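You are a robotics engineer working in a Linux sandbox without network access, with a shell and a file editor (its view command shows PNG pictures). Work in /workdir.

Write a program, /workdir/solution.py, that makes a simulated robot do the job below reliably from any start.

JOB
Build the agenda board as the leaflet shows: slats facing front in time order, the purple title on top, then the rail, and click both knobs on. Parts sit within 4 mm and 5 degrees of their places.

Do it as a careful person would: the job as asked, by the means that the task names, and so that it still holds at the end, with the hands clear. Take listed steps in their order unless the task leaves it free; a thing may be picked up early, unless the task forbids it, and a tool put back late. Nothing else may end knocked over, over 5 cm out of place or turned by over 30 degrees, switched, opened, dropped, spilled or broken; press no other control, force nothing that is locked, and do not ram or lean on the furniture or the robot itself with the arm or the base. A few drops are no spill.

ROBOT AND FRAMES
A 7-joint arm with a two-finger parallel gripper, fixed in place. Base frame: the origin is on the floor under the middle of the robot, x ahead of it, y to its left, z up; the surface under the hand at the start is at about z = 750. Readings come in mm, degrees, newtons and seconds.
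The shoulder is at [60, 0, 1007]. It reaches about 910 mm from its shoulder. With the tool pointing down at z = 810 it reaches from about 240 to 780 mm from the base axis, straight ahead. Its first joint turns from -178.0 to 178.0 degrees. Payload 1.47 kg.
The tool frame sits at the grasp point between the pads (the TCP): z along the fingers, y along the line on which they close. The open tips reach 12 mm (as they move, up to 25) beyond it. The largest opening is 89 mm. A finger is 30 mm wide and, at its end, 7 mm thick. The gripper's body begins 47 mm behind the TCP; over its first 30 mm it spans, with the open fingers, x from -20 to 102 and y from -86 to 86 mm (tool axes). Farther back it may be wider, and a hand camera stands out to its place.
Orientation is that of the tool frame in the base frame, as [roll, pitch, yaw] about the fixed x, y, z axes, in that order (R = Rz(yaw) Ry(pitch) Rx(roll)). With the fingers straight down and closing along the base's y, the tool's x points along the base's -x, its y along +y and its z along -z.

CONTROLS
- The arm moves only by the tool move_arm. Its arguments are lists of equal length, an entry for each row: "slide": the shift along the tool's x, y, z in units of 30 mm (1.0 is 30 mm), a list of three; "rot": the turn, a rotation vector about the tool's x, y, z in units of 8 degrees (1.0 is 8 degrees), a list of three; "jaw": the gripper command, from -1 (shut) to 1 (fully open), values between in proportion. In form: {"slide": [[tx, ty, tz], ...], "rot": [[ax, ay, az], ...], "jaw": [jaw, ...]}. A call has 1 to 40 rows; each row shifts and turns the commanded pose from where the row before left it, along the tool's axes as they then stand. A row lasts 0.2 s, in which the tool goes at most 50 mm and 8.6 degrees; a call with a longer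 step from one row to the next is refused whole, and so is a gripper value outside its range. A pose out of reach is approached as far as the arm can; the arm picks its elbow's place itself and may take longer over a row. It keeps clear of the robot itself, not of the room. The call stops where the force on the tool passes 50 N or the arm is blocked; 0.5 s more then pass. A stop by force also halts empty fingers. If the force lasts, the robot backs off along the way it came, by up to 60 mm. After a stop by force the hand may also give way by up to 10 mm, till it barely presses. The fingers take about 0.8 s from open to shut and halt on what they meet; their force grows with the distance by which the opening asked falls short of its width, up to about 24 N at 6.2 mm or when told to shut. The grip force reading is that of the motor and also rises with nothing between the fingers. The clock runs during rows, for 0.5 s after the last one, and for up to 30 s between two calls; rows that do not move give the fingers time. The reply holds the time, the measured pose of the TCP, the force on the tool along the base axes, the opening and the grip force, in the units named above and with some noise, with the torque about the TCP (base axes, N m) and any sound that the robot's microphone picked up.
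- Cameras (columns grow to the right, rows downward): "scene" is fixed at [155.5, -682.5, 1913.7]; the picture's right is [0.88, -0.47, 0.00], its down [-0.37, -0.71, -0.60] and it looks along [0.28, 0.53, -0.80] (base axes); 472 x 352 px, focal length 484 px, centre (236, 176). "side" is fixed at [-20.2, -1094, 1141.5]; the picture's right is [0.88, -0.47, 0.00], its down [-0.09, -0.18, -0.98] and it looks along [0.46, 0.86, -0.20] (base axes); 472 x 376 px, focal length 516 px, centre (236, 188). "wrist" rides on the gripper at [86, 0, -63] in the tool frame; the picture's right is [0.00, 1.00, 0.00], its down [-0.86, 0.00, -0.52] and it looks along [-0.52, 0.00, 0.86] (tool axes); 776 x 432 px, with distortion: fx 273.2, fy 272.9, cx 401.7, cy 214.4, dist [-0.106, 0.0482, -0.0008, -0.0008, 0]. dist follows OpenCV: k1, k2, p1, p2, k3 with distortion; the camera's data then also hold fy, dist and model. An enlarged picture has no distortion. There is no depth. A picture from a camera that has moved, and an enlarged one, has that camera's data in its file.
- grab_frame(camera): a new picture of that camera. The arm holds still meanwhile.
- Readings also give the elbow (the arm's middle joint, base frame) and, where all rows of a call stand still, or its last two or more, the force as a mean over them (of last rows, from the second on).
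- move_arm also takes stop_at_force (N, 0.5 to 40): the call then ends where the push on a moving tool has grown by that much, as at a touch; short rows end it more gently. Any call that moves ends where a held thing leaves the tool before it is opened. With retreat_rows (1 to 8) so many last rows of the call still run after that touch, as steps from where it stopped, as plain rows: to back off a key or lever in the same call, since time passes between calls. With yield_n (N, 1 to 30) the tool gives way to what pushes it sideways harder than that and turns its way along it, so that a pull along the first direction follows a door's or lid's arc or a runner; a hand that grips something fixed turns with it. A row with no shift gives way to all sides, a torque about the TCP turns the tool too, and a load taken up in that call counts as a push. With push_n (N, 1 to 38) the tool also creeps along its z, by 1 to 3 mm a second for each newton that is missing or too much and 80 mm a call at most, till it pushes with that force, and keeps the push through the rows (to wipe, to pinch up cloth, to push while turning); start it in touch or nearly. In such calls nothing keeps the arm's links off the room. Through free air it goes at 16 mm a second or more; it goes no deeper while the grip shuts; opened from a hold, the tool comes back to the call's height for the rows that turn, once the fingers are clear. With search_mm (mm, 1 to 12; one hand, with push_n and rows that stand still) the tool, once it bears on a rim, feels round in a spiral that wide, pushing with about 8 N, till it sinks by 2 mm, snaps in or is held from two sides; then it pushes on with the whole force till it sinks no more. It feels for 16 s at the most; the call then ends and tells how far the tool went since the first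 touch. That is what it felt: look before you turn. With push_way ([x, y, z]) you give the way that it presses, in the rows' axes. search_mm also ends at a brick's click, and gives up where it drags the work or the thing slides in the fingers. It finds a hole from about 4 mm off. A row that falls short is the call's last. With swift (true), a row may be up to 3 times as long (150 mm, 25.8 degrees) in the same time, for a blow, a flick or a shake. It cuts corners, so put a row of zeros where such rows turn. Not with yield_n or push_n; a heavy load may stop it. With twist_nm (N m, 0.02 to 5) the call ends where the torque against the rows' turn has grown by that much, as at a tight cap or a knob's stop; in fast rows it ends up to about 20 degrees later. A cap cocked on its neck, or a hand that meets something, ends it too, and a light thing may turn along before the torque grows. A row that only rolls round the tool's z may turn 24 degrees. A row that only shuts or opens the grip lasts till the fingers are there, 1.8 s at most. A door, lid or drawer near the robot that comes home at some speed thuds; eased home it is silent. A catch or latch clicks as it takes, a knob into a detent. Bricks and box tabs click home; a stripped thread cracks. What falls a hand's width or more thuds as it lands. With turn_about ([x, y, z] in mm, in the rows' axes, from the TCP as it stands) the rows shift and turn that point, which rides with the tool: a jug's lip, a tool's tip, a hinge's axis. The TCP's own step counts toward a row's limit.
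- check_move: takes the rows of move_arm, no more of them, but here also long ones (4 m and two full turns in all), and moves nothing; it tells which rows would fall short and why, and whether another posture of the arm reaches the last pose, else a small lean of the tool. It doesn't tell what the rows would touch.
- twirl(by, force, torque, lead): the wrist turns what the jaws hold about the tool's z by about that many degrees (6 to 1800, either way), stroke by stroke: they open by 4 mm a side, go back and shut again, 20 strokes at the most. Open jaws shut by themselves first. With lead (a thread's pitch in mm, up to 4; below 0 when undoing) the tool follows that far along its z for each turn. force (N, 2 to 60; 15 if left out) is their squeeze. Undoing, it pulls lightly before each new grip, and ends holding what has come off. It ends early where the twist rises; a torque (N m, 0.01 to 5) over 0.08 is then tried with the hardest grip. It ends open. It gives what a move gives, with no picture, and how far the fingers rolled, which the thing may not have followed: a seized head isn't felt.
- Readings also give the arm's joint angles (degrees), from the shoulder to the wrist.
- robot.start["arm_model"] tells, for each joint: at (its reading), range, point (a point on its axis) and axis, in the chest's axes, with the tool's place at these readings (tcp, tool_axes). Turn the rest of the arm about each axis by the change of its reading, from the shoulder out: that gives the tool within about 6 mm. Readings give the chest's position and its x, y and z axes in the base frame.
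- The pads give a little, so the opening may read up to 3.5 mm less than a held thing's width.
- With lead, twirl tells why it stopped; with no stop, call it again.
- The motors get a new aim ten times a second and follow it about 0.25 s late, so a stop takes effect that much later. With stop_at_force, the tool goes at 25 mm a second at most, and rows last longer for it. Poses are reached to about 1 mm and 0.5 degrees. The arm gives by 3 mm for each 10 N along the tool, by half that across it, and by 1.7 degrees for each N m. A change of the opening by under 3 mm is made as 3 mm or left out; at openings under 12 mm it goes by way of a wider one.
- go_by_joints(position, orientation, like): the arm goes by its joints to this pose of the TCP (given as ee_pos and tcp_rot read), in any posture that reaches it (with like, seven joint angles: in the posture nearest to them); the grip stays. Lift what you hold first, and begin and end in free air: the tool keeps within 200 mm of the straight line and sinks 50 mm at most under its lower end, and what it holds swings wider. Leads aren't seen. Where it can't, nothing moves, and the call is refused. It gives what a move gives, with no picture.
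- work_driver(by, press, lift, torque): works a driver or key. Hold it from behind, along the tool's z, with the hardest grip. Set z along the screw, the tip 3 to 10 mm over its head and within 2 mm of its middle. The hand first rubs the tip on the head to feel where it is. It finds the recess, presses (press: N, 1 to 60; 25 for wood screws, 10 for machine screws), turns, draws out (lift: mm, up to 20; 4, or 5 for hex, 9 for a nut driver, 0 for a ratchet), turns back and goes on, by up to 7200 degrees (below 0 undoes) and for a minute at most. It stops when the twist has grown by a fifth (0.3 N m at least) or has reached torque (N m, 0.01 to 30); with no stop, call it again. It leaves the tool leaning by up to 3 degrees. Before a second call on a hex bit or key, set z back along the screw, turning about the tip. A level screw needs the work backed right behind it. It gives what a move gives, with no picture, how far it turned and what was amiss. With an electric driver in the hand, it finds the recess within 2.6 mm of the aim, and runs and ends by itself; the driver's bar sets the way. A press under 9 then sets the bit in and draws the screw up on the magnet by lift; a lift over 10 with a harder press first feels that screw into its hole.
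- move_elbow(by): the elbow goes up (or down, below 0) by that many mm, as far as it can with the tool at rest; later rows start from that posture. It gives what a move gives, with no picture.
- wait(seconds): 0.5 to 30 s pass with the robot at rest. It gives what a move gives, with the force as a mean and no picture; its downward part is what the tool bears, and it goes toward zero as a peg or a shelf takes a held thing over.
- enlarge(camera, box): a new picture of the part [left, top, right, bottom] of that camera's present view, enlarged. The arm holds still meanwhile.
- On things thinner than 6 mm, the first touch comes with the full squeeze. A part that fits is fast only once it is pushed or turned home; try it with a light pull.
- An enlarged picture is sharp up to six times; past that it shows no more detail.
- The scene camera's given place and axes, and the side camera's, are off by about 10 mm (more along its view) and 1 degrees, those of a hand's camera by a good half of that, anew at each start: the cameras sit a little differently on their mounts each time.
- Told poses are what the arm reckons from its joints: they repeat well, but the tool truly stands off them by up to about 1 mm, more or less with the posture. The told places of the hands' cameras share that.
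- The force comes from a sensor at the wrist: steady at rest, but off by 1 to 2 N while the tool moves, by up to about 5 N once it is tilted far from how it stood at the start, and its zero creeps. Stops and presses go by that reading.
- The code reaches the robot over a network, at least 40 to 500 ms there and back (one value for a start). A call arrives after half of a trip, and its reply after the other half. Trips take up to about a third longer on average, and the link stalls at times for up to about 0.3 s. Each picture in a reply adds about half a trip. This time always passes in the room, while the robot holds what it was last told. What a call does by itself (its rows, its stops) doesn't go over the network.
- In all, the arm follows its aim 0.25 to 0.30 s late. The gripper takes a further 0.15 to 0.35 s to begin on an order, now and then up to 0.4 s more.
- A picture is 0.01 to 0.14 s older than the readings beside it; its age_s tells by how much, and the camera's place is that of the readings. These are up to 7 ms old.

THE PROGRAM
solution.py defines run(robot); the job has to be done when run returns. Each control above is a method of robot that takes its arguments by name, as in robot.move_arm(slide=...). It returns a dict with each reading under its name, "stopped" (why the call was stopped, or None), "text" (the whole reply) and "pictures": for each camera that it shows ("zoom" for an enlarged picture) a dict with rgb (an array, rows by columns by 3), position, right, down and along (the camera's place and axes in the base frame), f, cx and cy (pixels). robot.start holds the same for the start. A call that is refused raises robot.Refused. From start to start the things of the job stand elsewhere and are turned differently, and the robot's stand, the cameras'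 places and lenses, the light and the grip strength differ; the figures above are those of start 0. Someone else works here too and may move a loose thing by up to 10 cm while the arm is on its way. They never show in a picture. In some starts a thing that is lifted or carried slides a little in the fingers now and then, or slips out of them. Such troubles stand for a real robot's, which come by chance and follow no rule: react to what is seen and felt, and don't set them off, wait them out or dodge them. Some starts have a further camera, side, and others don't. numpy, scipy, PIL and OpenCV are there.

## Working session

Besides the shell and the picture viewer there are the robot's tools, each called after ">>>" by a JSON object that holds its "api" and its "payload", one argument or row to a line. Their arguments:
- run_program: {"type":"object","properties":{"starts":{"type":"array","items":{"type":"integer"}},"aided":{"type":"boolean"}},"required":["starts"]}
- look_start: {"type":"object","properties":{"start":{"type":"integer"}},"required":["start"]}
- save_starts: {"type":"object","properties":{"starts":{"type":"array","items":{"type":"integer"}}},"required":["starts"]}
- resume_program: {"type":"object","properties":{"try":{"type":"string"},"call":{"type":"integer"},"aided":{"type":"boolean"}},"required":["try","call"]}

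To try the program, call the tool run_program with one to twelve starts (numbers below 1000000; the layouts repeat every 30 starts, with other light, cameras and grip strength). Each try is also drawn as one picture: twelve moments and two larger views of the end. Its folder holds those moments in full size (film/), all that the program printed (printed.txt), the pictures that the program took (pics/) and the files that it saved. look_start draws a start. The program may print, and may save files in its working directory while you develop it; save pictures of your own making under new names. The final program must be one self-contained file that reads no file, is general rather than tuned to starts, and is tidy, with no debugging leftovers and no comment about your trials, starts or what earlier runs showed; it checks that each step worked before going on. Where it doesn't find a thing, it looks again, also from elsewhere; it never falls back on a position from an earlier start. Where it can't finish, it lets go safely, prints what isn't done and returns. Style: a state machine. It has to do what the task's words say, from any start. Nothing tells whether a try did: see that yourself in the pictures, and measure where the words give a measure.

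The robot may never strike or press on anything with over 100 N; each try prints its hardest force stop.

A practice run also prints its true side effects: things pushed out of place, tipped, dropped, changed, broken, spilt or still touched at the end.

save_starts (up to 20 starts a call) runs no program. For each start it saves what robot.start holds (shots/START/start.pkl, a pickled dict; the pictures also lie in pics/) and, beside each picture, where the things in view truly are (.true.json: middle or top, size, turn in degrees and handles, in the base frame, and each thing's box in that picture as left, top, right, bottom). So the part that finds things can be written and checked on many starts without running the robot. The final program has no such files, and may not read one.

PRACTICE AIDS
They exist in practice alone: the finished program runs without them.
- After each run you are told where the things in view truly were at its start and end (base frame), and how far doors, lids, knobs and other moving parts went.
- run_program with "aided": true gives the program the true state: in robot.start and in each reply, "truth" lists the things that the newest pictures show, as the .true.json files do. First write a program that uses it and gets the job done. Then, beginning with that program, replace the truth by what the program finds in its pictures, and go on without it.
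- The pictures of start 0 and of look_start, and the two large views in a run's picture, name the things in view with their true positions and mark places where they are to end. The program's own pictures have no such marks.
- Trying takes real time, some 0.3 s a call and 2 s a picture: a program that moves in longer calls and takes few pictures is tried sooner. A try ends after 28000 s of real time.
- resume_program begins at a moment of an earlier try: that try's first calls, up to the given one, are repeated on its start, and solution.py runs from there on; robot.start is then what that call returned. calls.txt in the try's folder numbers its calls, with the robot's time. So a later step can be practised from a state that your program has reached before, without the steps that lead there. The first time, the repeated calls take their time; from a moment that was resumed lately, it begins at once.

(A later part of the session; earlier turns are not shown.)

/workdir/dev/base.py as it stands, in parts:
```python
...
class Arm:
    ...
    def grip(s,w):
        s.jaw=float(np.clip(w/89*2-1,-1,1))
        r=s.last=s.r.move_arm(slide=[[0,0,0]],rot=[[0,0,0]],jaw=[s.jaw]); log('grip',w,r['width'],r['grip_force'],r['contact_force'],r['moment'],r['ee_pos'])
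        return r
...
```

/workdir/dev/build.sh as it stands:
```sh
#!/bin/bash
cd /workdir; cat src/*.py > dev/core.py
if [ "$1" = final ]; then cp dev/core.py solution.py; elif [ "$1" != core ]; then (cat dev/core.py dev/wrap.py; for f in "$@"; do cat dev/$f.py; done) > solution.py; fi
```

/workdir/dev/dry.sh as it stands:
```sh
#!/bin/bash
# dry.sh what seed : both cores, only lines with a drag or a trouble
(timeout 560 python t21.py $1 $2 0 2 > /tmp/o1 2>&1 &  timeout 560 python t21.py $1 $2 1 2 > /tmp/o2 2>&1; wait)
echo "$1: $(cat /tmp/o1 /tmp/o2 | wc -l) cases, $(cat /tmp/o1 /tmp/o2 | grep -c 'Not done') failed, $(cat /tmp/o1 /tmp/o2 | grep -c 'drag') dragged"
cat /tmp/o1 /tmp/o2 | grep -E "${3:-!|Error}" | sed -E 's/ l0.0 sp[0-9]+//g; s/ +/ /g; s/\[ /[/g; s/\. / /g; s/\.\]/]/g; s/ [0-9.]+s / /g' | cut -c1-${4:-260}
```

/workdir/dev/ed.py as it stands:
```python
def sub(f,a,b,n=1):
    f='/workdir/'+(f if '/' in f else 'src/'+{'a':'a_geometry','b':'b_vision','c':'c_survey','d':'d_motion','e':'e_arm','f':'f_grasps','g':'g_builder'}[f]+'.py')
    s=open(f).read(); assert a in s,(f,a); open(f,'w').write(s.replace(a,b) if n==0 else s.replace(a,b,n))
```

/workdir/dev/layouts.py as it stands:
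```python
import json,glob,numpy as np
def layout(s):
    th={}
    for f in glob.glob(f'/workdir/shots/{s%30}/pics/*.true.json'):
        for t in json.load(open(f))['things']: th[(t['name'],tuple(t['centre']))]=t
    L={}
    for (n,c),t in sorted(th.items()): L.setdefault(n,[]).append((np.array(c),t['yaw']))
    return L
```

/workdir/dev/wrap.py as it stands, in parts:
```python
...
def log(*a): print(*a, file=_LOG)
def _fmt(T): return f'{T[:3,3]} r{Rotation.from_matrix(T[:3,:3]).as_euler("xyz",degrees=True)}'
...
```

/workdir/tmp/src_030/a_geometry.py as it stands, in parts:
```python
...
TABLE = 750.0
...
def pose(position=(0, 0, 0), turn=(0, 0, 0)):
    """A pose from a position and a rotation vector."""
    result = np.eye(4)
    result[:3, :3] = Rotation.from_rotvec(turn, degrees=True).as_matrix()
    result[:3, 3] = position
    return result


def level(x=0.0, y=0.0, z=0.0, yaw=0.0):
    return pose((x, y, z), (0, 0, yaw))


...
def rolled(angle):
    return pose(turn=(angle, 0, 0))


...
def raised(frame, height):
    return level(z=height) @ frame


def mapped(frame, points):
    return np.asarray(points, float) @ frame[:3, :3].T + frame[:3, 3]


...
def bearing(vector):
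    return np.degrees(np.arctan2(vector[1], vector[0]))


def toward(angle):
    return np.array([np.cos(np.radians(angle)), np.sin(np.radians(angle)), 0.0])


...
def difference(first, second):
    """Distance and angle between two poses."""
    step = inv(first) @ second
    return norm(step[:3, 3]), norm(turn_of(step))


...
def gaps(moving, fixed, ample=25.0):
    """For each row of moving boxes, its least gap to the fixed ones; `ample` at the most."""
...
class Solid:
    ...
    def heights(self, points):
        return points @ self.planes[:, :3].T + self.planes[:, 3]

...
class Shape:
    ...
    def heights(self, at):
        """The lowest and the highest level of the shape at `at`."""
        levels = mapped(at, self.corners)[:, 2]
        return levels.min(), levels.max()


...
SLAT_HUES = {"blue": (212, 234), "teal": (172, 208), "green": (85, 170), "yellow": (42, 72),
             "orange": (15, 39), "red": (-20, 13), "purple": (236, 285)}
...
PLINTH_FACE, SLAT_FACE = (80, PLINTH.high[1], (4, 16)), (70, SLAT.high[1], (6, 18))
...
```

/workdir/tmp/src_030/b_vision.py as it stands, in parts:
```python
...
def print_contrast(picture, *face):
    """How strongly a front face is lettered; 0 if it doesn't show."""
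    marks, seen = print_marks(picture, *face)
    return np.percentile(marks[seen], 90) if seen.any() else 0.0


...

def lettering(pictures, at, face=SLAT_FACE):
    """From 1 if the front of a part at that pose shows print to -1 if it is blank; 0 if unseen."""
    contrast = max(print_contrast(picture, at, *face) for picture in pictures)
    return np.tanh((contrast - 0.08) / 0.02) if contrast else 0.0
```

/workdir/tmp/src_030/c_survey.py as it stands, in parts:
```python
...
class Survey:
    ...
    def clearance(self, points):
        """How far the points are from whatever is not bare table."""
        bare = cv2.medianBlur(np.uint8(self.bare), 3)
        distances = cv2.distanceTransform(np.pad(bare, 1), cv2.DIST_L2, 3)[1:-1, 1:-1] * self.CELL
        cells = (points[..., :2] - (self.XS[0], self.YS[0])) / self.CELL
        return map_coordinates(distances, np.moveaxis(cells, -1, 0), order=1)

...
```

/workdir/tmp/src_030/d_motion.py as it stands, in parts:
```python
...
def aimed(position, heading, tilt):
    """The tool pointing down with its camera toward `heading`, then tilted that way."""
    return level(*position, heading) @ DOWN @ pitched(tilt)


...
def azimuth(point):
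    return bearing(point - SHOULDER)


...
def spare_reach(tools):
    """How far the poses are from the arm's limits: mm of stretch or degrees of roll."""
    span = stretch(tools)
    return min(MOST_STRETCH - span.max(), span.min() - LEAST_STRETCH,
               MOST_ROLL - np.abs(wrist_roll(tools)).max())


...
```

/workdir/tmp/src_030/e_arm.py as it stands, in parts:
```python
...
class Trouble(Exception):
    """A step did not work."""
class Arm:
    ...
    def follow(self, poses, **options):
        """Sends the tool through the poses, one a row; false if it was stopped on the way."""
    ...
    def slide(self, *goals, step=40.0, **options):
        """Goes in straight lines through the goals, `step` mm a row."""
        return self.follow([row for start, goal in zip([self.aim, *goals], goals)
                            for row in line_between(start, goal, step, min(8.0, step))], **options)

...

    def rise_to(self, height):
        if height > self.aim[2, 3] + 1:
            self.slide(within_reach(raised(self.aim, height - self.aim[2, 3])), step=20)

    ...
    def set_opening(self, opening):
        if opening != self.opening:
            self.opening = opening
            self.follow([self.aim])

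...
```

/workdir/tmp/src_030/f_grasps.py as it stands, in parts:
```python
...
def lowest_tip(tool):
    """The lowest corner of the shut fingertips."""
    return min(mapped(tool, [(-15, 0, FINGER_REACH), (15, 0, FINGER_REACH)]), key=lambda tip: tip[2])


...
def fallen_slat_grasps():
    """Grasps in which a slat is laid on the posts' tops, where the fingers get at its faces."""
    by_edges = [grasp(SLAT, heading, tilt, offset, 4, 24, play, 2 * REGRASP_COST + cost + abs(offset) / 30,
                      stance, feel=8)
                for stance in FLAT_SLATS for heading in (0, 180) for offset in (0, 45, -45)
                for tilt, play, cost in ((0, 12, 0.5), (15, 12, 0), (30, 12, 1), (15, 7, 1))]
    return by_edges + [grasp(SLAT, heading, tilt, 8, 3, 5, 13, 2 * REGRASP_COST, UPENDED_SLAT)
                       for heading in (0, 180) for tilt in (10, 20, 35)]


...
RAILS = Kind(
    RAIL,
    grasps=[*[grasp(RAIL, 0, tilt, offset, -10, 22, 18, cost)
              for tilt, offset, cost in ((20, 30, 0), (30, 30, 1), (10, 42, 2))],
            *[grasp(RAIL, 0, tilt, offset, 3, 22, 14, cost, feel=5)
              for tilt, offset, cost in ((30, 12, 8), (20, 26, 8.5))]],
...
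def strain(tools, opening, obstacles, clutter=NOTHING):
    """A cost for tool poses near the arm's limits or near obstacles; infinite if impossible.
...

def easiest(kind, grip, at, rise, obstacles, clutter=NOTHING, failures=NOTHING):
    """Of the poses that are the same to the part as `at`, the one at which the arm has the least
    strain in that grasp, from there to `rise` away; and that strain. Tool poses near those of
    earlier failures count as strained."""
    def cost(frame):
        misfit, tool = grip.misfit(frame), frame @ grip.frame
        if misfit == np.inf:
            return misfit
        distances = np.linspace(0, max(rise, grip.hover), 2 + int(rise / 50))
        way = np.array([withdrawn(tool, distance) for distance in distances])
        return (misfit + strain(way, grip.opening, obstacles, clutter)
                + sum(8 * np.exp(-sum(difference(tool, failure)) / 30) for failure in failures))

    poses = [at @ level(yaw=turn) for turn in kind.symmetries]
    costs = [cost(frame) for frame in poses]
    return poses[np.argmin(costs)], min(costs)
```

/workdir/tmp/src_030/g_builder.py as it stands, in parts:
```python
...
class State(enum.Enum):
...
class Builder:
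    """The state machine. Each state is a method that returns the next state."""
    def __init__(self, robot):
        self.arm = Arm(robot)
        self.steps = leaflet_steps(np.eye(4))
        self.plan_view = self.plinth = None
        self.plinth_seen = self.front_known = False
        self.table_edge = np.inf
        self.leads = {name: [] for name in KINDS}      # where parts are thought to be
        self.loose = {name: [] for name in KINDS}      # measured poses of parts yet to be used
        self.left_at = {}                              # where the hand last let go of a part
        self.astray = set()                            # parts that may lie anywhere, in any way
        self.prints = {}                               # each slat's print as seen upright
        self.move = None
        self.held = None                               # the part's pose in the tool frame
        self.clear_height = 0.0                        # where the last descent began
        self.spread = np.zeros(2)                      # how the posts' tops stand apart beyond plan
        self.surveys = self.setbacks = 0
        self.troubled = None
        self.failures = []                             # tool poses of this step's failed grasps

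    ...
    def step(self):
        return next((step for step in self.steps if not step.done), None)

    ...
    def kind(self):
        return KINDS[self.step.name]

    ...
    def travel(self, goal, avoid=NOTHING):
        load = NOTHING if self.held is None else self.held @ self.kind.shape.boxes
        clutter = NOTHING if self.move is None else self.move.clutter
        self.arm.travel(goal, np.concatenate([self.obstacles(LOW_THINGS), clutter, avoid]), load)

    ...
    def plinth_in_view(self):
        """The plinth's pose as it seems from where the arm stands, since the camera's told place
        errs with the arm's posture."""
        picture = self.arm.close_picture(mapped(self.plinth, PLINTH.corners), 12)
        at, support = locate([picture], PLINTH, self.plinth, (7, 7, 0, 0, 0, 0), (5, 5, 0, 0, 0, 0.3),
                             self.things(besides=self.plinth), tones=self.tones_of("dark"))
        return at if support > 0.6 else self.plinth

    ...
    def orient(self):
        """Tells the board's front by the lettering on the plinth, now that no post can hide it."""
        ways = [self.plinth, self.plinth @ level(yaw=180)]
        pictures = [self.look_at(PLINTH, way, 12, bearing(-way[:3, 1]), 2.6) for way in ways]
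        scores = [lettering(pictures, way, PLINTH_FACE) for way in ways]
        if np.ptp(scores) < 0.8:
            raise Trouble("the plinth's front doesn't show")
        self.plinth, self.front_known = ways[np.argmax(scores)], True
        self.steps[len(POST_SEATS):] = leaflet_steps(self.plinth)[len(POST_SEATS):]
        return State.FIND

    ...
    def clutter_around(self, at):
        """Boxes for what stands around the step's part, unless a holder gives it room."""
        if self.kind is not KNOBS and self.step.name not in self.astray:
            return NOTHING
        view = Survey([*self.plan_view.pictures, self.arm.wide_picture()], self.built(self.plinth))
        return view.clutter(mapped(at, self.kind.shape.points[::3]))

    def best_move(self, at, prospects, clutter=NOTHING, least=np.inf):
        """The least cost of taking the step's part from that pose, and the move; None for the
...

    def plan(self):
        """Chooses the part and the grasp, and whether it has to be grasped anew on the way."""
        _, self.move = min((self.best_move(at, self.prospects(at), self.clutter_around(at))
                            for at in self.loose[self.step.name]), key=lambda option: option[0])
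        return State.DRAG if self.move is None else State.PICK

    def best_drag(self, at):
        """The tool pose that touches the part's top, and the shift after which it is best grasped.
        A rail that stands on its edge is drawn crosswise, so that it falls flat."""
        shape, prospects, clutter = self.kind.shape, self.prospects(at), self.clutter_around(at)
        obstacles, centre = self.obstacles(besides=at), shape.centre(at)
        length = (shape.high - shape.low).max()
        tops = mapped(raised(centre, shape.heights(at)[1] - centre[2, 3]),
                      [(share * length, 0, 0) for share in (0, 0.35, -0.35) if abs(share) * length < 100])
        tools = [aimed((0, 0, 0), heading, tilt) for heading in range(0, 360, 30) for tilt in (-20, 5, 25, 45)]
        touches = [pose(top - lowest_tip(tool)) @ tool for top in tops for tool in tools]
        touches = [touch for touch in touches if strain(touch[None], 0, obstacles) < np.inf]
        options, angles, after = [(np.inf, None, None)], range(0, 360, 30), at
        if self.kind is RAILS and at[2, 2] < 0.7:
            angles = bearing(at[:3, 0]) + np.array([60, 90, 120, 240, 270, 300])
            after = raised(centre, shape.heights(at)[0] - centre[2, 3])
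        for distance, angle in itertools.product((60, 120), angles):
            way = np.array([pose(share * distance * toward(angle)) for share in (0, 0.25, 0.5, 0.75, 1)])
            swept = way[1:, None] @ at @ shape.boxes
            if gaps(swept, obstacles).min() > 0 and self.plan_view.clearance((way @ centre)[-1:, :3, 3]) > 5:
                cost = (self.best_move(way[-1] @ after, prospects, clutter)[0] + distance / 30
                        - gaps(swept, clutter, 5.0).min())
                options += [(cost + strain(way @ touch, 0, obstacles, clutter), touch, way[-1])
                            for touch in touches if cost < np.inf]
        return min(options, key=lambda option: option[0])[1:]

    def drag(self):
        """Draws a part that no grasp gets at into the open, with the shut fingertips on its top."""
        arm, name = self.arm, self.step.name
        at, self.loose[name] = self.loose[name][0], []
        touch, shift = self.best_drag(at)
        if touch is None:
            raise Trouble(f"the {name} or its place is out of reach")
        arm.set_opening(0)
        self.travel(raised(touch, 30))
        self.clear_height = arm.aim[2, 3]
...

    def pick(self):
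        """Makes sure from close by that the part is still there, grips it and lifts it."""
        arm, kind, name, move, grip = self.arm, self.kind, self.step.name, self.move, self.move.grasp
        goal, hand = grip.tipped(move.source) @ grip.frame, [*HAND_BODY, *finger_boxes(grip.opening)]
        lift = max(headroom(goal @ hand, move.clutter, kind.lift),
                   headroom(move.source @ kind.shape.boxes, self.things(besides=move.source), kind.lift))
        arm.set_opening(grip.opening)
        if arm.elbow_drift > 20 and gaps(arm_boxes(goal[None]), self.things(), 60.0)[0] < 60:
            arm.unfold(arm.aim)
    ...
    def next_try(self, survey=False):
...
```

```bash
cd /workdir/dev && cat > /tmp/e.py <<'E'
from ed import sub
sub('b','''    return np.percentile(marks[seen], 90) if seen.any() else 0.0''','''    return np.percentile(marks[seen], 90) if seen.mean() > 0.5 else 0.0''')
sub('b','''def lettering(pictures, at, face=SLAT_FACE):''','''def lettering(pictures, at, face=SLAT_FACE, faintest=0.08):''')
sub('b','''np.tanh((contrast - 0.08) / 0.02)''','''np.tanh((contrast - faintest) / 0.02)''')
sub('g','''lettering(pictures, way, PLINTH_FACE)''','''lettering(pictures, way, PLINTH_FACE, 0.12)''')
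sub('g','''self.plinth, (7, 7, 0, 0, 0, 0), (5, 5, 0, 0, 0, 0.3),''','''self.plinth, (7, 7, 4, 0, 0, 0), (5, 5, 2, 0.2, 0.2, 0.3),''')
sub('f','''def easiest(''','''def repetition(at, failures):
    """A cost for how near a pose is to those that were aimed at in vain."""
    return sum(8 * np.exp(-sum(difference(at, failure)) / 30) for failure in failures)


def easiest(''')
sub('f','''from there to `rise` away; and that strain. Tool poses near those of
    earlier failures count as strained."""''','''from there to `rise` away; and that strain."""''')
sub('f','''        return (misfit + strain(way, grip.opening, obstacles, clutter)
                + sum(8 * np.exp(-sum(difference(tool, failure)) / 30) for failure in failures))''',
'''        return misfit + strain(way, grip.opening, obstacles, clutter) + repetition(tool, failures)''')
sub('f','for offset in (0, 45, -45)','for offset in (0, 45, -45, 70, -70)')
sub('g','''# tool poses of this step's failed grasps''','''# poses aimed at in vain in this step''')
s=open('/workdir/src/g_builder.py').read()
a=s.index('    def plan(self):'); b=s.index('    def pick(self):')
new='''    def plan(self):
        """Chooses the part and the grasp, and whether it has to be grasped anew on the way. A
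        fallen part is drawn into the open if no grasp gets at it, or after two have failed."""
        _, self.move = min((self.best_move(at, self.prospects(at), self.clutter_around(at))
                            for at in self.loose[self.step.name]), key=lambda option: option[0])
        if self.move is None or (abs(self.move.source[2, 2]) < 0.7 and len(self.failures) % 3 == 2):
            return State.DRAG
        return State.PICK

    def touches(self, at, obstacles):
        """Tool poses with the shut fingertips on the part's top, each with a cost for being off
        its middle or across it."""
        shape, centre = self.kind.shape, self.kind.shape.centre(at)
        top, length = raised(centre, shape.heights(at)[1] - centre[2, 3]), (shape.high - shape.low).max()
        for share, turn, tilt in itertools.product((0, 0.35, -0.35), range(0, 360, 30), (-20, 5, 25, 45)):
            tool = aimed((0, 0, 0), bearing(centre[:3, 0]) + turn, tilt)
            touch = pose(mapped(top, (share * length, 0, 0)) - lowest_tip(tool)) @ tool
            if strain(touch[None], 0, obstacles) < np.inf:
                yield 25 * abs(share) + 5 * abs(toward(turn)[1]), touch

    def best_drag(self, at):
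        """The tool pose that touches the part, and the shift after which it is best grasped. What
        lies on a holder is best drawn lengthwise from its middle, so that it neither catches nor
        tips. A rail that stands on its edge is drawn crosswise, so that it falls flat."""
        shape, prospects, clutter = self.kind.shape, self.prospects(at), self.clutter_around(at)
        obstacles, centre, bottom = self.obstacles(besides=at), shape.centre(at), shape.heights(at)[0]
        touches, care = list(self.touches(at, obstacles)), 1.0 if bottom > TABLE + 4 else 0.1
        options, turns, after = [(np.inf, None, None)], range(0, 360, 30), at
        if self.kind is RAILS and at[2, 2] < 0.7:
            turns, after = (60, 90, 120, 240, 270, 300), raised(centre, bottom - centre[2, 3])
        for distance, turn in itertools.product((65, 120), turns):
            way = np.array([pose(share * distance * centre[:3, :3] @ toward(turn))
                            for share in (0, 0.25, 0.5, 0.75, 1)])
            swept = way[1:, None] @ at @ shape.boxes
            if gaps(swept, obstacles).min() > 0 and self.plan_view.clearance((way @ centre)[-1:, :3, 3]) > 5:
                cost = (self.best_move(way[-1] @ after, prospects, clutter)[0] + distance / 30
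                        + 10 * care * abs(toward(turn)[1]) + repetition(way[-1] @ at, self.failures)
                        - gaps(swept, clutter, 5.0).min())
                options += [(cost + care * awkward + strain(way @ touch, 0, obstacles, clutter), touch, way[-1])
                            for awkward, touch in touches if cost < np.inf]
        return min(options, key=lambda option: option[0])[1:]

    def drag(self):
        """Draws a part into the open, with the shut fingertips on its top."""
        arm, name = self.arm, self.step.name
        at = self.loose[name][0] if self.move is None else self.move.source
        self.move, (touch, shift) = None, self.best_drag(at)
        self.failures.append(at if touch is None else shift @ at)
        if touch is None:
            raise Trouble(f"the {name} or its place is out of reach")
        arm.set_opening(0)
        self.travel(raised(touch, 30))
        self.clear_height = arm.aim[2, 3]
        if arm.slide(raised(touch, -20), step=3, stop_at_force=3):
            raise Trouble(f"the {name} is no longer there")
        arm.wipe(shift)
        arm.rise_to(self.clear_height)
        self.left_at[name], self.loose[name] = shift @ at, []
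        self.leads[name][:0] = [shift @ at, at]
        self.astray.add(name)
        self.setbacks += 1
        return self.next_try()

'''
open('/workdir/src/g_builder.py','w').write(s[:a]+new+s[b:])
sub('e','''    def rise_to(self''','''    def wipe(self, shift):
        """Moves by the shift, bearing lightly on whatever is under the fingertips."""
        self.slide(self.aim, shift @ self.aim, step=2.5, push_n=4, push_way=(-self.aim[2, :3]).tolist())
        self.aim = self.tool

    def rise_to(self''')
E
python /tmp/e.py; cat > exp4.py <<'E'

# ======================= dev experiment: slats topple on the rack =======================
_X = dict(rng=None, seen=set())
_carry = Builder.carry
def _carry2(self):
    if _X['rng'] is None: _X['rng'] = np.random.default_rng(int(abs(self.plinth[0, 3] * 1000)))
    rng, i, a = _X['rng'], self.steps.index(self.step), self.arm
    if i in _X['seen'] or self.step.name not in ('blue', 'teal', 'green'):
        if i in _X['seen']: log('OUTCOME ok', self.step.name)
        return _carry(self)
    _X['seen'].add(i)
    side = rng.choice((-1, 1)) if self.step.name == 'blue' else (1 if self.step.name == 'green' else -1) * rng.choice((1, 1, 1, -1))
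    src = self.move.source
    side *= np.sign(src[:3, 1] @ toward(azimuth(src[:3, 3])))
    at = src @ level(rng.normal(0, 3), side * rng.uniform(4, 8), 16) @ rolled(-side * 22)
    goal = at @ inv(self.held)
    if spare_reach(goal[None]) < 0: at = src @ level(0, side * 7, 22); goal = at @ inv(self.held)
    a.slide(goal, step=5); a.set_opening(22); a.follow([a.aim] * 4); a.rise_to(a.aim[2, 3] + 30); a.set_opening(0)
    log('DROPPED', self.step.name, _fmt(at)); self.setbacks, self.failures = 0, []
    raise Trouble("injected drop")
Builder.carry = _carry2
_finish = Builder.finish
def _finish2(self):
    st = self.step
    if st is not None and self.held is None and st.name in SLAT_HUES:
        log('OUTCOME failed', st.name); print('failed', st.name)
        rest = [s for s in self.steps if not s.done and s.name in SLAT_HUES]
        for s, seat in zip(rest[1:], [s.seat for s in rest]): s.seat = seat
        self.steps.remove(st); self.setbacks, self.troubled, self.failures = 0, None, []
        self.arm.rise_to(1040)
        return State.FIND if self.step else State.FINISH
    return _finish(self)
Builder.finish = _finish2
_ls = leaflet_steps
def leaflet_steps(p): return _ls(p)[:5]
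E
./build.sh exp4; cat t21.py | head -70
```

```text
# dry run: a stray part in a random place and stance
from t11 import *
near=int(sys.argv[2])>=100; what=sys.argv[1]; rng=np.random.default_rng(int(sys.argv[2]))
class S(B):
    def survey(s):
        if s.surveys: return State.FINISH
        B.survey(s); s.surveys=1
        k={'post':int(rng.integers(0,2)),'slat':int(rng.integers(2,9)),'rail':9,'knob':10}[what.split('_')[0]]
        for st in s.steps[:k]: st.done=True; s.leads[st.name].pop(0)
        s.steps=s.steps[:k+1] if what[:4]!='post' else s.steps[:2]
        name=s.step.name; src=s.leads[name].pop(0)
        stance={'post':lambda:UPRIGHT,'post_l':lambda:LYING_POSTS[rng.integers(4)],'slat':lambda:FLAT_SLATS[rng.integers(2)],'slat_u':lambda:UPENDED_SLAT,'slat_s':lambda:UPRIGHT,
                'rail':lambda:UPRIGHT,'knob':lambda:LYING_KNOB,'knob_c':lambda:TIPPED_KNOB,'knob_d':lambda:UPENDED_KNOB,'knob_u':lambda:UPRIGHT}[what]()
        for _ in range(500):
            f=rng.random(); p=f*src[:2,3]+(1-f)*s.plinth[:2,3]+rng.normal(0,25,2)
            at=level(*p,TABLE,rng.random()*360)@stance
            if near: at=s.plinth@level(*rng.uniform(-1,1,2)*(170,110),0,rng.normal(0,25)+180*rng.integers(2))@stance
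            if s.plan_view.clearance(mapped(at,s.kind.shape.points)).min()>0 and gaps((at@s.kind.shape.boxes)[None],s.things())[0]>2: break
        s.leads[name].insert(0,at); s.astray.add(name); s.notes.append(f'{name} at {at[:2,3]} {bearing(s.kind.shape.centre(at)[:3,0]):.0f} plinth {s.plinth[:2,3]} {bearing(s.plinth[:3,0]):.0f}')
        return State.FIND
for n in range(int(sys.argv[3]),30,int(sys.argv[4])):
    t=time.time(); r=Fake(n); b=S(r); r.b=b; b.L=layout(n); b.notes=[]; b.state=''; B.cur=b; b.run()
    print(n,f'{time.time()-t:.0f}s',*dict.fromkeys(b.notes),f'worst {r.worst:.0f} {r.where}' if r.worst<-2 else '',flush=True)Traceback (most recent call last):
  File "/tmp/e.py", line 1, in <module>
    from ed import sub
ModuleNotFoundError: No module named 'ed'
```

```bash
cd /workdir/dev && PYTHONPATH=. python /tmp/e.py && ./build.sh exp4 && cat t11.py | sed -n 1,90p; ./dry.sh slat 101 '!|Error|drag' 200
```

```text
# dry run of the state machine with a fake robot and true poses
from core import *
import core, pickle, sys, time
from layouts import layout
np.set_printoptions(precision=0,suppress=True,linewidth=200)
class Fake:
    class Refused(Exception): pass
    def __init__(s,n):
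        s.start=pickle.load(open(f'/workdir/shots/{n}/start.pkl','rb')); s.T=aimed(s.start['ee_pos'],180,0); s.w=89; s.worst=99; s.rows=0
        s.T[:3,:3]=Rotation.from_euler('xyz',s.start['tcp_rot'],degrees=True).as_matrix()
    def rep(s): return {'ee_pos':s.T[:3,3],'tcp_rot':Rotation.from_matrix(s.T[:3,:3]).as_euler('xyz',degrees=True),'width':s.w,'contact_force':[0,0,0],'elbow':posture(s.T)[1],'joint angles':[0]*7,'stopped':None,'text':'','heard':'snap'}
    def move_arm(s,slide,rot,jaw,**k):
        for a,b in zip(slide,rot):
            assert norm(a)*30<=50 and norm(b)*8<=8.6
            s.T=s.T@pose(np.array(a)*30,np.array(b)*8); s.rows+=1
            sp=spare_reach(s.T[None])
            if sp<s.worst and s.b.state!='SURVEY': s.worst=sp; s.where=(s.b.state,s.b.step and s.b.step.name,s.T[:3,3].round(),round(float(stretch(s.T))))
            if s.b.state=='DRAG' and k.get('stop_at_force')==3 and s.T[2,3]<s.b.touch[2,3]: return {**s.rep(),'stopped':'force'}
        s.w=(jaw[-1]+1)/2*89
        if s.w<1 and s.b.move: s.w=s.b.move.grasp.width
        return s.rep()
    def go_by_joints(s,position,orientation,like):
        s.T=pose(position); s.T[:3,:3]=Rotation.from_euler('xyz',orientation,degrees=True).as_matrix(); return s.rep()
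class PV:
    def __init__(s,pts): s.pts=pts
    def clutter(s,near): return NOTHING
    def clearance(s,p):
        from scipy.spatial import cKDTree
        return cKDTree(s.pts).query(p[...,:2])[0]-5
class B(Builder):
    def survey(s):
        L=s.L; P=lambda n,z:[level(c[0],c[1],z,y) for c,y in L[n]]
        s.plinth=P('agenda plinth',750)[0]; s.plinth_seen=True; s.steps=leaflet_steps(s.plinth)
        s.leads={'post':P('grooved post',756),'rail':P('top rail',764),'knob':P('black knob',750),**{c:P(c+' slat',756) for c in SLAT_HUES}}
        pts=np.vstack([mapped(a,KINDS[n].shape.points) for n,v in s.leads.items() for a in v]+[mapped(s.plinth,PLINTH.points)]+[mapped(a,box_corners((-30,0,30),(-30,0,30),(0,))) for a in s.leads['post']])
        s.plan_view=PV(pts[:,:2]); s.table_edge=max(485,pts[:,1].max()+40)
        s.arm.close_picture=lambda *a:type('P',(),dict(camera=np.eye(4)))(); s.arm.unfold(NEUTRAL); return State.FIND
    def measure(s,p,g,*a): return g
    def examine(s,lead): s.look_at(s.kind.shape,lead,35,azimuth(lead[:3,3])+180); return lead
    def measure_held(s,*a,**k): pass
    def align(s): return s.move.place
    def plan(s):
        r=super().plan(); m=s.move
        if m is None: return r
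        g=m.grasp
        t=np.array([raised(g.tipped(m.source),h)@g.frame for h in (0,s.kind.lift)])
        if not m.direct or spare_reach(t)<6 or abs(g.lean)>4: s.notes.append(f"{s.step.name}{'' if m.direct else '*'}(t{np.degrees(np.arccos(-g.frame[2,2])):.0f} o{norm(g.frame[:2,3]):.0f} l{g.lean} sp{spare_reach(t):.0f})")
        return r
    def best_resting_place(s):
        t=time.time(); r=super().best_resting_place(); s.notes.append(f'@{r[:3,3]}z{r[2,2]:.0f} {time.time()-t:.1f}s'); return r
    def best_drag(s,at):
        t=time.time(); a,b=super().best_drag(at); s.touch=a
        s.notes.append(f'drag {b[:2,3]} t{np.degrees(np.arccos(-a[2,2])):.0f} {time.time()-t:.1f}s' if a is not None else 'nodrag'); return a,b
    def clutter_around(s,at): return NOTHING
    def measure_spread(s): pass
    def plinth_in_view(s): return s.plinth
    def orient(s):
        for w in (s.plinth,s.plinth@level(yaw=180)):
            s.look_at(PLINTH,w,12,bearing(-w[:3,1]),2.6); e=mapped(inv(w)@s.arm.tool,s.arm.lens[:3,3]); s.notes.append(f'eye{e} f{unit(e+(0,55,0))[1]:.2f}')
        s.front_known=True; return State.FIND
    def search(s,lead):
        for side in (1,-1): s.look_at(s.kind.shape,lead,50,bearing(side*s.kind.shape.centre(lead)[:3,1]))
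        return lead
for st in State:
    if st is not State.DONE:
        def w(f,n):
            def g(s): s.state=n; return f(s)
            return g
        setattr(B,st.name.lower(),w(getattr(B,st.name.lower()),st.name))
core.print=lambda *a:B.cur.notes.append('!'+a[0]) if 'built' not in a[0] else None
for n in () if __name__!='__main__' else map(int,sys.argv[1:]) if sys.argv[1:] else range(30):
    t=time.time(); r=Fake(n); b=B(r); r.b=b; b.L=layout(n); b.notes=[]; b.state=''; B.cur=b; b.run()
    print(n,f'{time.time()-t:.0f}s',*dict.fromkeys(b.notes),f'worst {r.worst:.0f} {r.where}' if r.worst<-2 else '',flush=True)
slat: 30 cases, 0 failed, 2 dragged
14 blue at [554 119] 60 plinth [507 232] 61 eye[119 -170 385] f-0.28 eye[84 -158 385] f-0.25 drag [0 -65] t20 blue*(t90 o30) @[517 226 958]z0 
17 teal at [503 225] -169 plinth [503 157] -172 eye[119 -170 385] f-0.28 drag [49 43] t5 teal*(t90 o30) @[505 145 958]z0 
```

>>> {"api": "run_program", "payload": {
  "starts": [14,2,17,18,5,9]
}}

```text
start 14: the program ran to its end; ended at 837 s after 377 calls; force stops 0; side effects: none; picture: runs/031_start14/film.png
truly, at the start (base frame, mm): agenda plinth middle [507.0, 232.0, 768.0], turned 61.0 degrees; grooved post middle [720.0, 10.0, 864.0], turned -84.0 degrees; grooved post middle [726.0, -49.0, 864.0], turned 96.0 degrees; blue slat middle [492.0, 528.0, 768.0], turned -88.0 degrees; teal slat middle [594.0, 532.0, 768.0], turned -88.0 degrees; green slat middle [424.0, 525.0, 768.0], turned -88.0 degrees; yellow slat middle [526.0, 529.0, 768.0], turned -88.0 degrees; orange slat middle [390.0, 523.0, 768.0], turned -88.0 degrees; red slat middle [560.0, 531.0, 768.0], turned -88.0 degrees; purple slat middle [458.0, 526.0, 768.0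], turned -88.0 degrees; top rail middle [559.0, -108.0, 768.0], turned -93.0 degrees; black knob middle [695.0, -121.0, 763.0], turned -66.0 degrees; black knob middle [691.0, -213.0, 763.0], turned 100.0 degrees; slat rack middle [492.0, 528.0, 757.0], turned -88.0 degrees
truly, at the end (base frame, mm): agenda plinth middle [507.0, 232.0, 768.0], turned 61.0 degrees; grooved post middle [456.0, 139.0, 866.0], turned 61.0 degrees; grooved post middle [558.0, 325.0, 866.0], turned -119.0 degrees; blue slat middle [507.0, 233.0, 798.0], turned 61.0 degrees; teal slat middle [507.0, 232.0, 822.0], turned 61.0 degrees; green slat middle [507.0, 232.0, 846.0], turned 61.0 degrees; yellow slat middle [527.0, 539.0, 768.0], turned -88.0 degrees; orange slat middle [391.0, 534.0, 768.0], turned -88.0 degrees; red slat middle [561.0, 541.0, 768.0], turned -88.0 degrees; purple slat middle [464.0, 419.0, 767.0], turned -87.0 degrees; top rail middle [559.0, -108.0, 768.0], turned -93.0 degrees; black knob middle [695.0, -121.0, 763.0], turned -66.0 degrees; black knob middle [691.0, -213.0, 763.0], turned 100.0 degrees; post block middle [723.0, -20.0, 768.0], turned -84.0 degrees; rail rest middle [559.0, -108.0, 757.0], turned -93.0 degrees
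CARRY: injected drop
PICK: the hand did not get to the blue
PICK: the fingers missed the blue
CARRY: injected drop
CARRY: injected drop
PICK: the fingers missed the green
PICK: the fingers missed the green
The agenda board is built.

start 2: the program ran to its end; ended at 940 s after 419 calls; force stops 0; side effects: none; picture: runs/031_start2/film.png
truly, at the start (base frame, mm): agenda plinth middle [621.0, 288.0, 768.0], turned -177.0 degrees; grooved post middle [661.0, 163.0, 864.0], turned -54.0 degrees; grooved post middle [696.0, 115.0, 864.0], turned 126.0 degrees; blue slat middle [473.0, 511.0, 768.0], turned -113.0 degrees; teal slat middle [566.0, 471.0, 768.0], turned -113.0 degrees; green slat middle [410.0, 538.0, 768.0], turned -113.0 degrees; yellow slat middle [504.0, 497.0, 768.0], turned -113.0 degrees; orange slat middle [379.0, 551.0, 768.0], turned -113.0 degrees; red slat middle [535.0, 484.0, 768.0], turned -113.0 degrees; purple slat middle [441.0, 524.0, 768.0], turned -113.0 degrees; top rail middle [576.0, 19.0, 768.0], turned -90.0 degrees; black knob middle [682.0, 9.0, 763.0], turned 89.0 degrees; black knob middle [735.0, -103.0, 763.0], turned -110.0 degrees; rail rest middle [576.0, 19.0, 757.0], turned -90.0 degrees; post block middle [679.0, 139.0, 768.0], turned -54.0 degrees; red plug middle [598.0, -185.0, 756.0], turned -90.0 degrees
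truly, at the end (base frame, mm): agenda plinth middle [621.0, 288.0, 768.0], turned -177.0 degrees; grooved post middle [515.0, 282.0, 866.0], turned 3.0 degrees; grooved post middle [726.0, 294.0, 866.0], turned -177.0 degrees; blue slat middle [621.0, 288.0, 798.0], turned -177.0 degrees; teal slat middle [622.0, 289.0, 822.0], turned -177.0 degrees; green slat middle [621.0, 289.0, 846.0], turned -177.0 degrees; yellow slat middle [511.0, 496.0, 768.0], turned -111.0 degrees; orange slat middle [384.0, 546.0, 768.0], turned -111.0 degrees; red slat middle [542.0, 484.0, 768.0], turned -111.0 degrees; purple slat middle [437.0, 483.0, 768.0], turned -115.0 degrees; top rail middle [576.0, 19.0, 768.0], turned -90.0 degrees; black knob middle [682.0, 9.0, 763.0], turned 89.0 degrees; black knob middle [735.0, -103.0, 763.0], turned -110.0 degrees; slat rack middle [480.0, 509.0, 757.0], turned -111.0 degrees; post block middle [679.0, 139.0, 768.0], turned -54.0 degrees
CARRY: injected drop
PICK: the fingers missed the blue
PICK: the fingers missed the blue
PICK: the fingers missed the blue
PICK: the fingers missed the blue
CARRY: injected drop
CARRY: injected drop
PICK: the hand did not get to the green
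The agenda board is built.

start 17: the program ran to its end; ended at 661 s after 296 calls; force stops 0; side effects: none; picture: runs/031_start17/film.png
truly, at the start (base frame, mm): agenda plinth middle [503.0, 157.0, 768.0], turned -172.0 degrees; grooved post middle [613.0, -106.0, 864.0], turned -91.0 degrees; grooved post middle [612.0, -166.0, 864.0], turned 89.0 degrees; blue slat middle [600.0, 416.0, 768.0], turned -55.0 degrees; teal slat middle [684.0, 475.0, 768.0], turned -55.0 degrees; green slat middle [544.0, 377.0, 768.0], turned -55.0 degrees; yellow slat middle [628.0, 436.0, 768.0], turned -55.0 degrees; orange slat middle [516.0, 358.0, 768.0], turned -55.0 degrees; red slat middle [656.0, 455.0, 768.0], turned -55.0 degrees; purple slat middle [572.0, 397.0, 768.0], turned -55.0 degrees; top rail middle [518.0, -88.0, 768.0], turned -81.0 degrees; black knob middle [677.0, -75.0, 763.0], turned 79.0 degrees; black knob middle [684.0, -227.0, 763.0], turned 26.0 degrees; rail rest middle [518.0, -88.0, 757.0], turned -81.0 degrees
truly, at the end (base frame, mm): agenda plinth middle [503.0, 157.0, 768.0], turned -172.0 degrees; grooved post middle [398.0, 142.0, 866.0], turned 8.0 degrees; grooved post middle [608.0, 172.0, 866.0], turned -172.0 degrees; blue slat middle [503.0, 157.0, 798.0], turned -172.0 degrees; teal slat middle [503.0, 157.0, 822.0], turned -172.0 degrees; green slat middle [502.0, 157.0, 846.0], turned -172.0 degrees; yellow slat middle [617.0, 409.0, 768.0], turned -55.0 degrees; orange slat middle [507.0, 330.0, 768.0], turned -55.0 degrees; red slat middle [645.0, 429.0, 768.0], turned -55.0 degrees; purple slat middle [572.0, 352.0, 768.0], turned -54.0 degrees; top rail middle [518.0, -88.0, 768.0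], turned -81.0 degrees; black knob middle [677.0, -75.0, 763.0], turned 79.0 degrees; black knob middle [684.0, -227.0, 763.0], turned 26.0 degrees; slat rack middle [590.0, 389.0, 757.0], turned -55.0 degrees
CARRY: injected drop
PICK: the fingers missed the blue
CARRY: injected drop
CARRY: injected drop
The agenda board is built.

start 18: the program ran to its end; ended at 589 s after 278 calls; force stops 0; side effects: none; picture: runs/031_start18/film.png
truly, at the start (base frame, mm): agenda plinth middle [616.0, 261.0, 768.0], turned -12.0 degrees; grooved post middle [749.0, 10.0, 864.0], turned -85.0 degrees; grooved post middle [755.0, -50.0, 864.0], turned 95.0 degrees; blue slat middle [500.0, 484.0, 768.0], turned -84.0 degrees; teal slat middle [601.0, 494.0, 768.0], turned -84.0 degrees; green slat middle [432.0, 478.0, 768.0], turned -84.0 degrees; yellow slat middle [533.0, 488.0, 768.0], turned -84.0 degrees; orange slat middle [398.0, 474.0, 768.0], turned -84.0 degrees; red slat middle [567.0, 491.0, 768.0], turned -84.0 degrees; purple slat middle [466.0, 481.0, 768.0], turned -84.0 degrees; top rail middle [483.0, -17.0, 768.0], turned -74.0 degrees; black knob middle [580.0, -8.0, 763.0], turned 122.0 degrees; black knob middle [543.0, -195.0, 763.0], turned 124.0 degrees; rail rest middle [483.0, -17.0, 757.0], turned -74.0 degrees
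truly, at the end (base frame, mm): agenda plinth middle [616.0, 261.0, 768.0], turned -12.0 degrees; grooved post middle [512.0, 283.0, 866.0], turned -12.0 degrees; grooved post middle [720.0, 239.0, 866.0], turned 168.0 degrees; blue slat middle [616.0, 260.0, 798.0], turned -12.0 degrees; teal slat middle [617.0, 261.0, 822.0], turned -12.0 degrees; green slat middle [617.0, 260.0, 846.0], turned -12.0 degrees; yellow slat middle [534.0, 488.0, 768.0], turned -84.0 degrees; orange slat middle [398.0, 474.0, 768.0], turned -84.0 degrees; red slat middle [568.0, 491.0, 768.0], turned -84.0 degrees; purple slat middle [466.0, 481.0, 768.0], turned -84.0 degrees; top rail middle [483.0, -17.0, 768.0], turned -74.0 degrees; black knob middle [580.0, -8.0, 763.0], turned 122.0 degrees; black knob middle [543.0, -195.0, 763.0], turned 124.0 degrees; rail rest middle [483.0, -17.0, 757.0], turned -74.0 degrees; post block middle [752.0, -20.0, 768.0], turned -85.0 degrees
CARRY: injected drop
CARRY: injected drop
CARRY: injected drop
The agenda board is built.

start 5: the program ran to its end; ended at 907 s after 364 calls; force stops 0; side effects: none; picture: runs/031_start5/film.png
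truly, at the start (base frame, mm): agenda plinth middle [483.0, 118.0, 768.0], turned 134.0 degrees; grooved post middle [683.0, -11.0, 864.0], turned -55.0 degrees; grooved post middle [717.0, -60.0, 864.0], turned 125.0 degrees; blue slat middle [618.0, 388.0, 768.0], turned -90.0 degrees; teal slat middle [720.0, 388.0, 768.0], turned -90.0 degrees; green slat middle [550.0, 388.0, 768.0], turned -90.0 degrees; yellow slat middle [652.0, 388.0, 768.0], turned -90.0 degrees; orange slat middle [516.0, 388.0, 768.0], turned -90.0 degrees; red slat middle [686.0, 388.0, 768.0], turned -90.0 degrees; purple slat middle [584.0, 388.0, 768.0], turned -90.0 degrees; top rail middle [524.0, -188.0, 768.0], turned -113.0 degrees; black knob middle [775.0, -135.0, 763.0], turned -8.0 degrees; black knob middle [708.0, -223.0, 763.0], turned 102.0 degrees; rail rest middle [524.0, -188.0, 757.0], turned -113.0 degrees
truly, at the end (base frame, mm): agenda plinth middle [483.0, 118.0, 768.0], turned 134.0 degrees; grooved post middle [410.0, 195.0, 866.0], turned -46.0 degrees; grooved post middle [556.0, 41.0, 866.0], turned 134.0 degrees; blue slat middle [482.0, 119.0, 798.0], turned 134.0 degrees; teal slat middle [482.0, 119.0, 822.0], turned 134.0 degrees; green slat middle [482.0, 119.0, 846.0], turned 133.0 degrees; yellow slat middle [654.0, 388.0, 768.0], turned -90.0 degrees; orange slat middle [518.0, 387.0, 768.0], turned -90.0 degrees; red slat middle [688.0, 388.0, 768.0], turned -90.0 degrees; purple slat middle [586.0, 388.0, 768.0], turned -90.0 degrees; top rail middle [524.0, -188.0, 768.0], turned -113.0 degrees; black knob middle [775.0, -135.0, 763.0], turned -8.0 degrees; black knob middle [708.0, -223.0, 763.0], turned 102.0 degrees; slat rack middle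 [620.0, 388.0, 757.0], turned -90.0 degrees; post block middle [700.0, -36.0, 768.0], turned -55.0 degrees
CARRY: injected drop
CARRY: injected drop
PICK: the hand did not get to the teal
PICK: the hand did not get to the teal
CARRY: injected drop
PICK: the hand did not get to the green
PICK: the hand did not get to the green
The agenda board is built.

start 9: the program ran to its end; ended at 921 s after 416 calls; force stops 0; side effects: none; picture: runs/031_start9/film.png
truly, at the start (base frame, mm): agenda plinth middle [423.0, 35.0, 768.0], turned -161.0 degrees; grooved post middle [632.0, 3.0, 864.0], turned -61.0 degrees; grooved post middle [661.0, -49.0, 864.0], turned 119.0 degrees; blue slat middle [558.0, 377.0, 768.0], turned -78.0 degrees; teal slat middle [658.0, 398.0, 768.0], turned -78.0 degrees; green slat middle [491.0, 364.0, 768.0], turned -78.0 degrees; yellow slat middle [591.0, 384.0, 768.0], turned -78.0 degrees; orange slat middle [458.0, 357.0, 768.0], turned -78.0 degrees; red slat middle [624.0, 391.0, 768.0], turned -78.0 degrees; purple slat middle [524.0, 370.0, 768.0], turned -78.0 degrees; top rail middle [548.0, -266.0, 768.0], turned -91.0 degrees; black knob middle [695.0, -249.0, 763.0], turned 80.0 degrees; black knob middle [765.0, -204.0, 763.0], turned 102.0 degrees; slat rack middle [558.0, 377.0, 757.0], turned -78.0 degrees
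truly, at the end (base frame, mm): agenda plinth middle [423.0, 35.0, 768.0], turned -161.0 degrees; grooved post middle [323.0, 0.0, 866.0], turned 19.0 degrees; grooved post middle [523.0, 70.0, 866.0], turned -161.0 degrees; blue slat middle [423.0, 35.0, 798.0], turned -161.0 degrees; teal slat middle [423.0, 35.0, 822.0], turned -161.0 degrees; green slat middle [424.0, 34.0, 846.0], turned -161.0 degrees; yellow slat middle [610.0, 389.0, 768.0], turned -78.0 degrees; orange slat middle [478.0, 361.0, 768.0], turned -78.0 degrees; red slat middle [644.0, 397.0, 768.0], turned -78.0 degrees; purple slat middle [543.0, 375.0, 768.0], turned -78.0 degrees; top rail middle [548.0, -266.0, 768.0], turned -91.0 degrees; black knob middle [695.0, -249.0, 763.0], turned 80.0 degrees; black knob middle [765.0, -204.0, 763.0], turned 102.0 degrees
CARRY: injected drop
PICK: the fingers missed the blue
PICK: the fingers missed the blue
CARRY: injected drop
CARRY: injected drop
PICK: the fingers missed the green
PICK: the fingers missed the green
PICK: the hand did not get to the green
The agenda board is built.
```

```bash
cd /workdir/dev; for s in 14 2 17 18 5 9; do echo "--- $s"; python sm.py 031_start$s DROPPED 40 | cut -c1-200; done
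```

```text
--- 14
 DROPPED blue surv find L042=0.84@494,532,768 t90 pick !the hand did not get to the blue!
 find L055=0.84@494,532,768 t90 pick !the fingers missed the blue!
 find L082=0.86@498,533,767 t90 drag find L108=0.99@468,583,764 t86 pick gaug set_ gaug
 find L118=0.99@508,233,750 t0 pick gaug OUTCOME ok carr inse rele chec
 find L145=0.91@580,546,756 t0 pick gaug DROPPED teal surv find L150=1.00@587,544,755 t1 pick gaug OUTCOME ok carr inse rele chec
 find L174=0.98@411,535,756 t0 pick gaug DROPPED green surv find L196=0.81@442,533,777 t121 pick !the fingers missed the green!
 find L215=0.71@448,533,771 t113 pick !the fingers missed the green!
 find L222=0.79@431,534,760 t60 drag find L272=0.77@456,534,770 t99 pick gaug set_ gaug
 find L280=0.99@508,233,750 t0 pick gaug OUTCOME ok carr inse rele chec fini
--- 2
 DROPPED blue surv find L050=0.79@464,509,769 t98 pick !the fingers missed the blue!
 find L056=0.98@465,509,769 t99 pick !the fingers missed the blue!
 find L077=0.97@465,509,769 t100 drag find L104=0.93@428,419,766 t89 pick !the fingers missed the blue!
 find L118=0.93@432,417,767 t89 pick !the fingers missed the blue!
 find L144=0.92@435,416,766 t88 drag find L166=1.00@389,317,752 t91 pick gaug set_ gaug
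 find L179=1.00@620,287,750 t0 pick gaug set_ gaug find L206=1.00@379,240,750 t0 pick gaug OUTCOME ok carr inse rele chec
 find L230=0.75@573,470,756 t0 pick gaug set_ gaug find L234=0.88@380,241,750 t0 pick gaug DROPPED teal
 surv find L243=1.00@376,246,750 t0 pick gaug OUTCOME ok carr inse rele chec
 find L263=0.96@415,532,756 t0 pick gaug DROPPED green surv find L279=0.81@447,524,768 t90 pick !the hand did not get to the green!
 find L304=0.81@447,524,767 t92 pick gaug set_ gaug find L310=1.00@619,287,750 t0 pick gaug OUTCOME ok carr inse rele chec fini
--- 17
 DROPPED blue surv find L036=0.91@570,396,756 t0 drag find L056=0.87@589,383,767 t89 pick !the fingers missed the blue!
 find L080=0.84@594,386,767 t90 drag find L097=0.89@534,485,765 t90 pick gaug set_ gaug
 find L112=1.00@502,157,750 t0 pick gaug OUTCOME ok carr inse rele chec
 find L140=0.96@673,449,755 t0 pick gaug DROPPED teal surv find L149=0.90@670,446,763 t6 pick gaug OUTCOME ok carr inse rele chec
 find L169=0.97@534,350,756 t0 pick gaug DROPPED green surv find L178=0.98@537,353,765 t1 pick gaug OUTCOME ok carr inse rele chec fini
--- 18
 DROPPED blue surv find L043=0.88@513,483,767 t20 pick gaug OUTCOME ok carr inse rele chec
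 find L056=0.73@601,493,756 t0 pick gaug set_ gaug find L060=0.85@378,243,749 t0 pick gaug DROPPED teal
 surv find L069=0.74@383,240,751 t0 pick gaug OUTCOME ok carr inse rele chec
 find L089=0.95@432,477,756 t0 pick gaug DROPPED green surv find L103=1.00@447,477,766 t19 pick gaug set_ gaug
 find L134=0.80@420,201,776 t179 pick gaug OUTCOME ok carr inse rele chec fini
--- 5
 DROPPED blue surv find L039=1.00@626,389,766 t0 pick gaug OUTCOME ok carr inse rele chec
 find L058=0.98@722,389,756 t0 pick gaug DROPPED teal surv find L071=1.00@725,387,768 t88 pick !the hand did not get to the teal!
 find L084=0.84@725,388,768 t88 pick !the hand did not get to the teal!
 find L105=1.00@726,387,768 t88 drag find L125=0.97@726,270,764 t89 pick gaug set_ gaug
 find L147=1.00@484,119,750 t0 pick gaug OUTCOME ok carr inse rele chec
 find L174=0.98@554,389,756 t0 pick gaug DROPPED green surv find L187=0.99@556,391,768 t91 pick !the hand did not get to the green!
 find L200=0.99@556,391,768 t89 pick !the hand did not get to the green!
 find L221=0.99@556,391,768 t90 drag find L241=0.98@557,277,766 t92 pick gaug set_ gaug
 find L263=1.00@484,119,750 t0 pick gaug OUTCOME ok carr inse rele chec fini
--- 9
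 DROPPED blue surv find L052=0.96@550,373,767 t93 pick !the fingers missed the blue!
 find L057=0.78@551,372,768 t94 pick !the fingers missed the blue!
 find L090=0.87@552,372,767 t93 drag find L106=0.83@573,285,767 t88 pick gaug set_ gaug
 find L119=1.00@423,34,750 t0 pick gaug OUTCOME ok carr inse rele chec
 find L147=0.72@660,398,756 t0 pick gaug DROPPED teal surv find L160=1.00@664,397,767 t88 pick gaug set_ gaug
 find L173=1.00@422,34,750 t0 pick gaug OUTCOME ok carr inse rele chec
 find L203=0.99@494,363,755 t0 pick gaug DROPPED green surv find L224=1.00@485,361,767 t93 pick !the fingers missed the green!
 find L229=0.72@490,361,775 t96 pick !the fingers missed the green!
 find L308=1.00@422,34,750 t0 pick !the hand did not get to the green!
 find L344=0.72@523,372,768 t93 pick gaug set_ gaug find L356=1.00@422,34,750 t0 pick gaug OUTCOME ok carr inse rele chec fini
```

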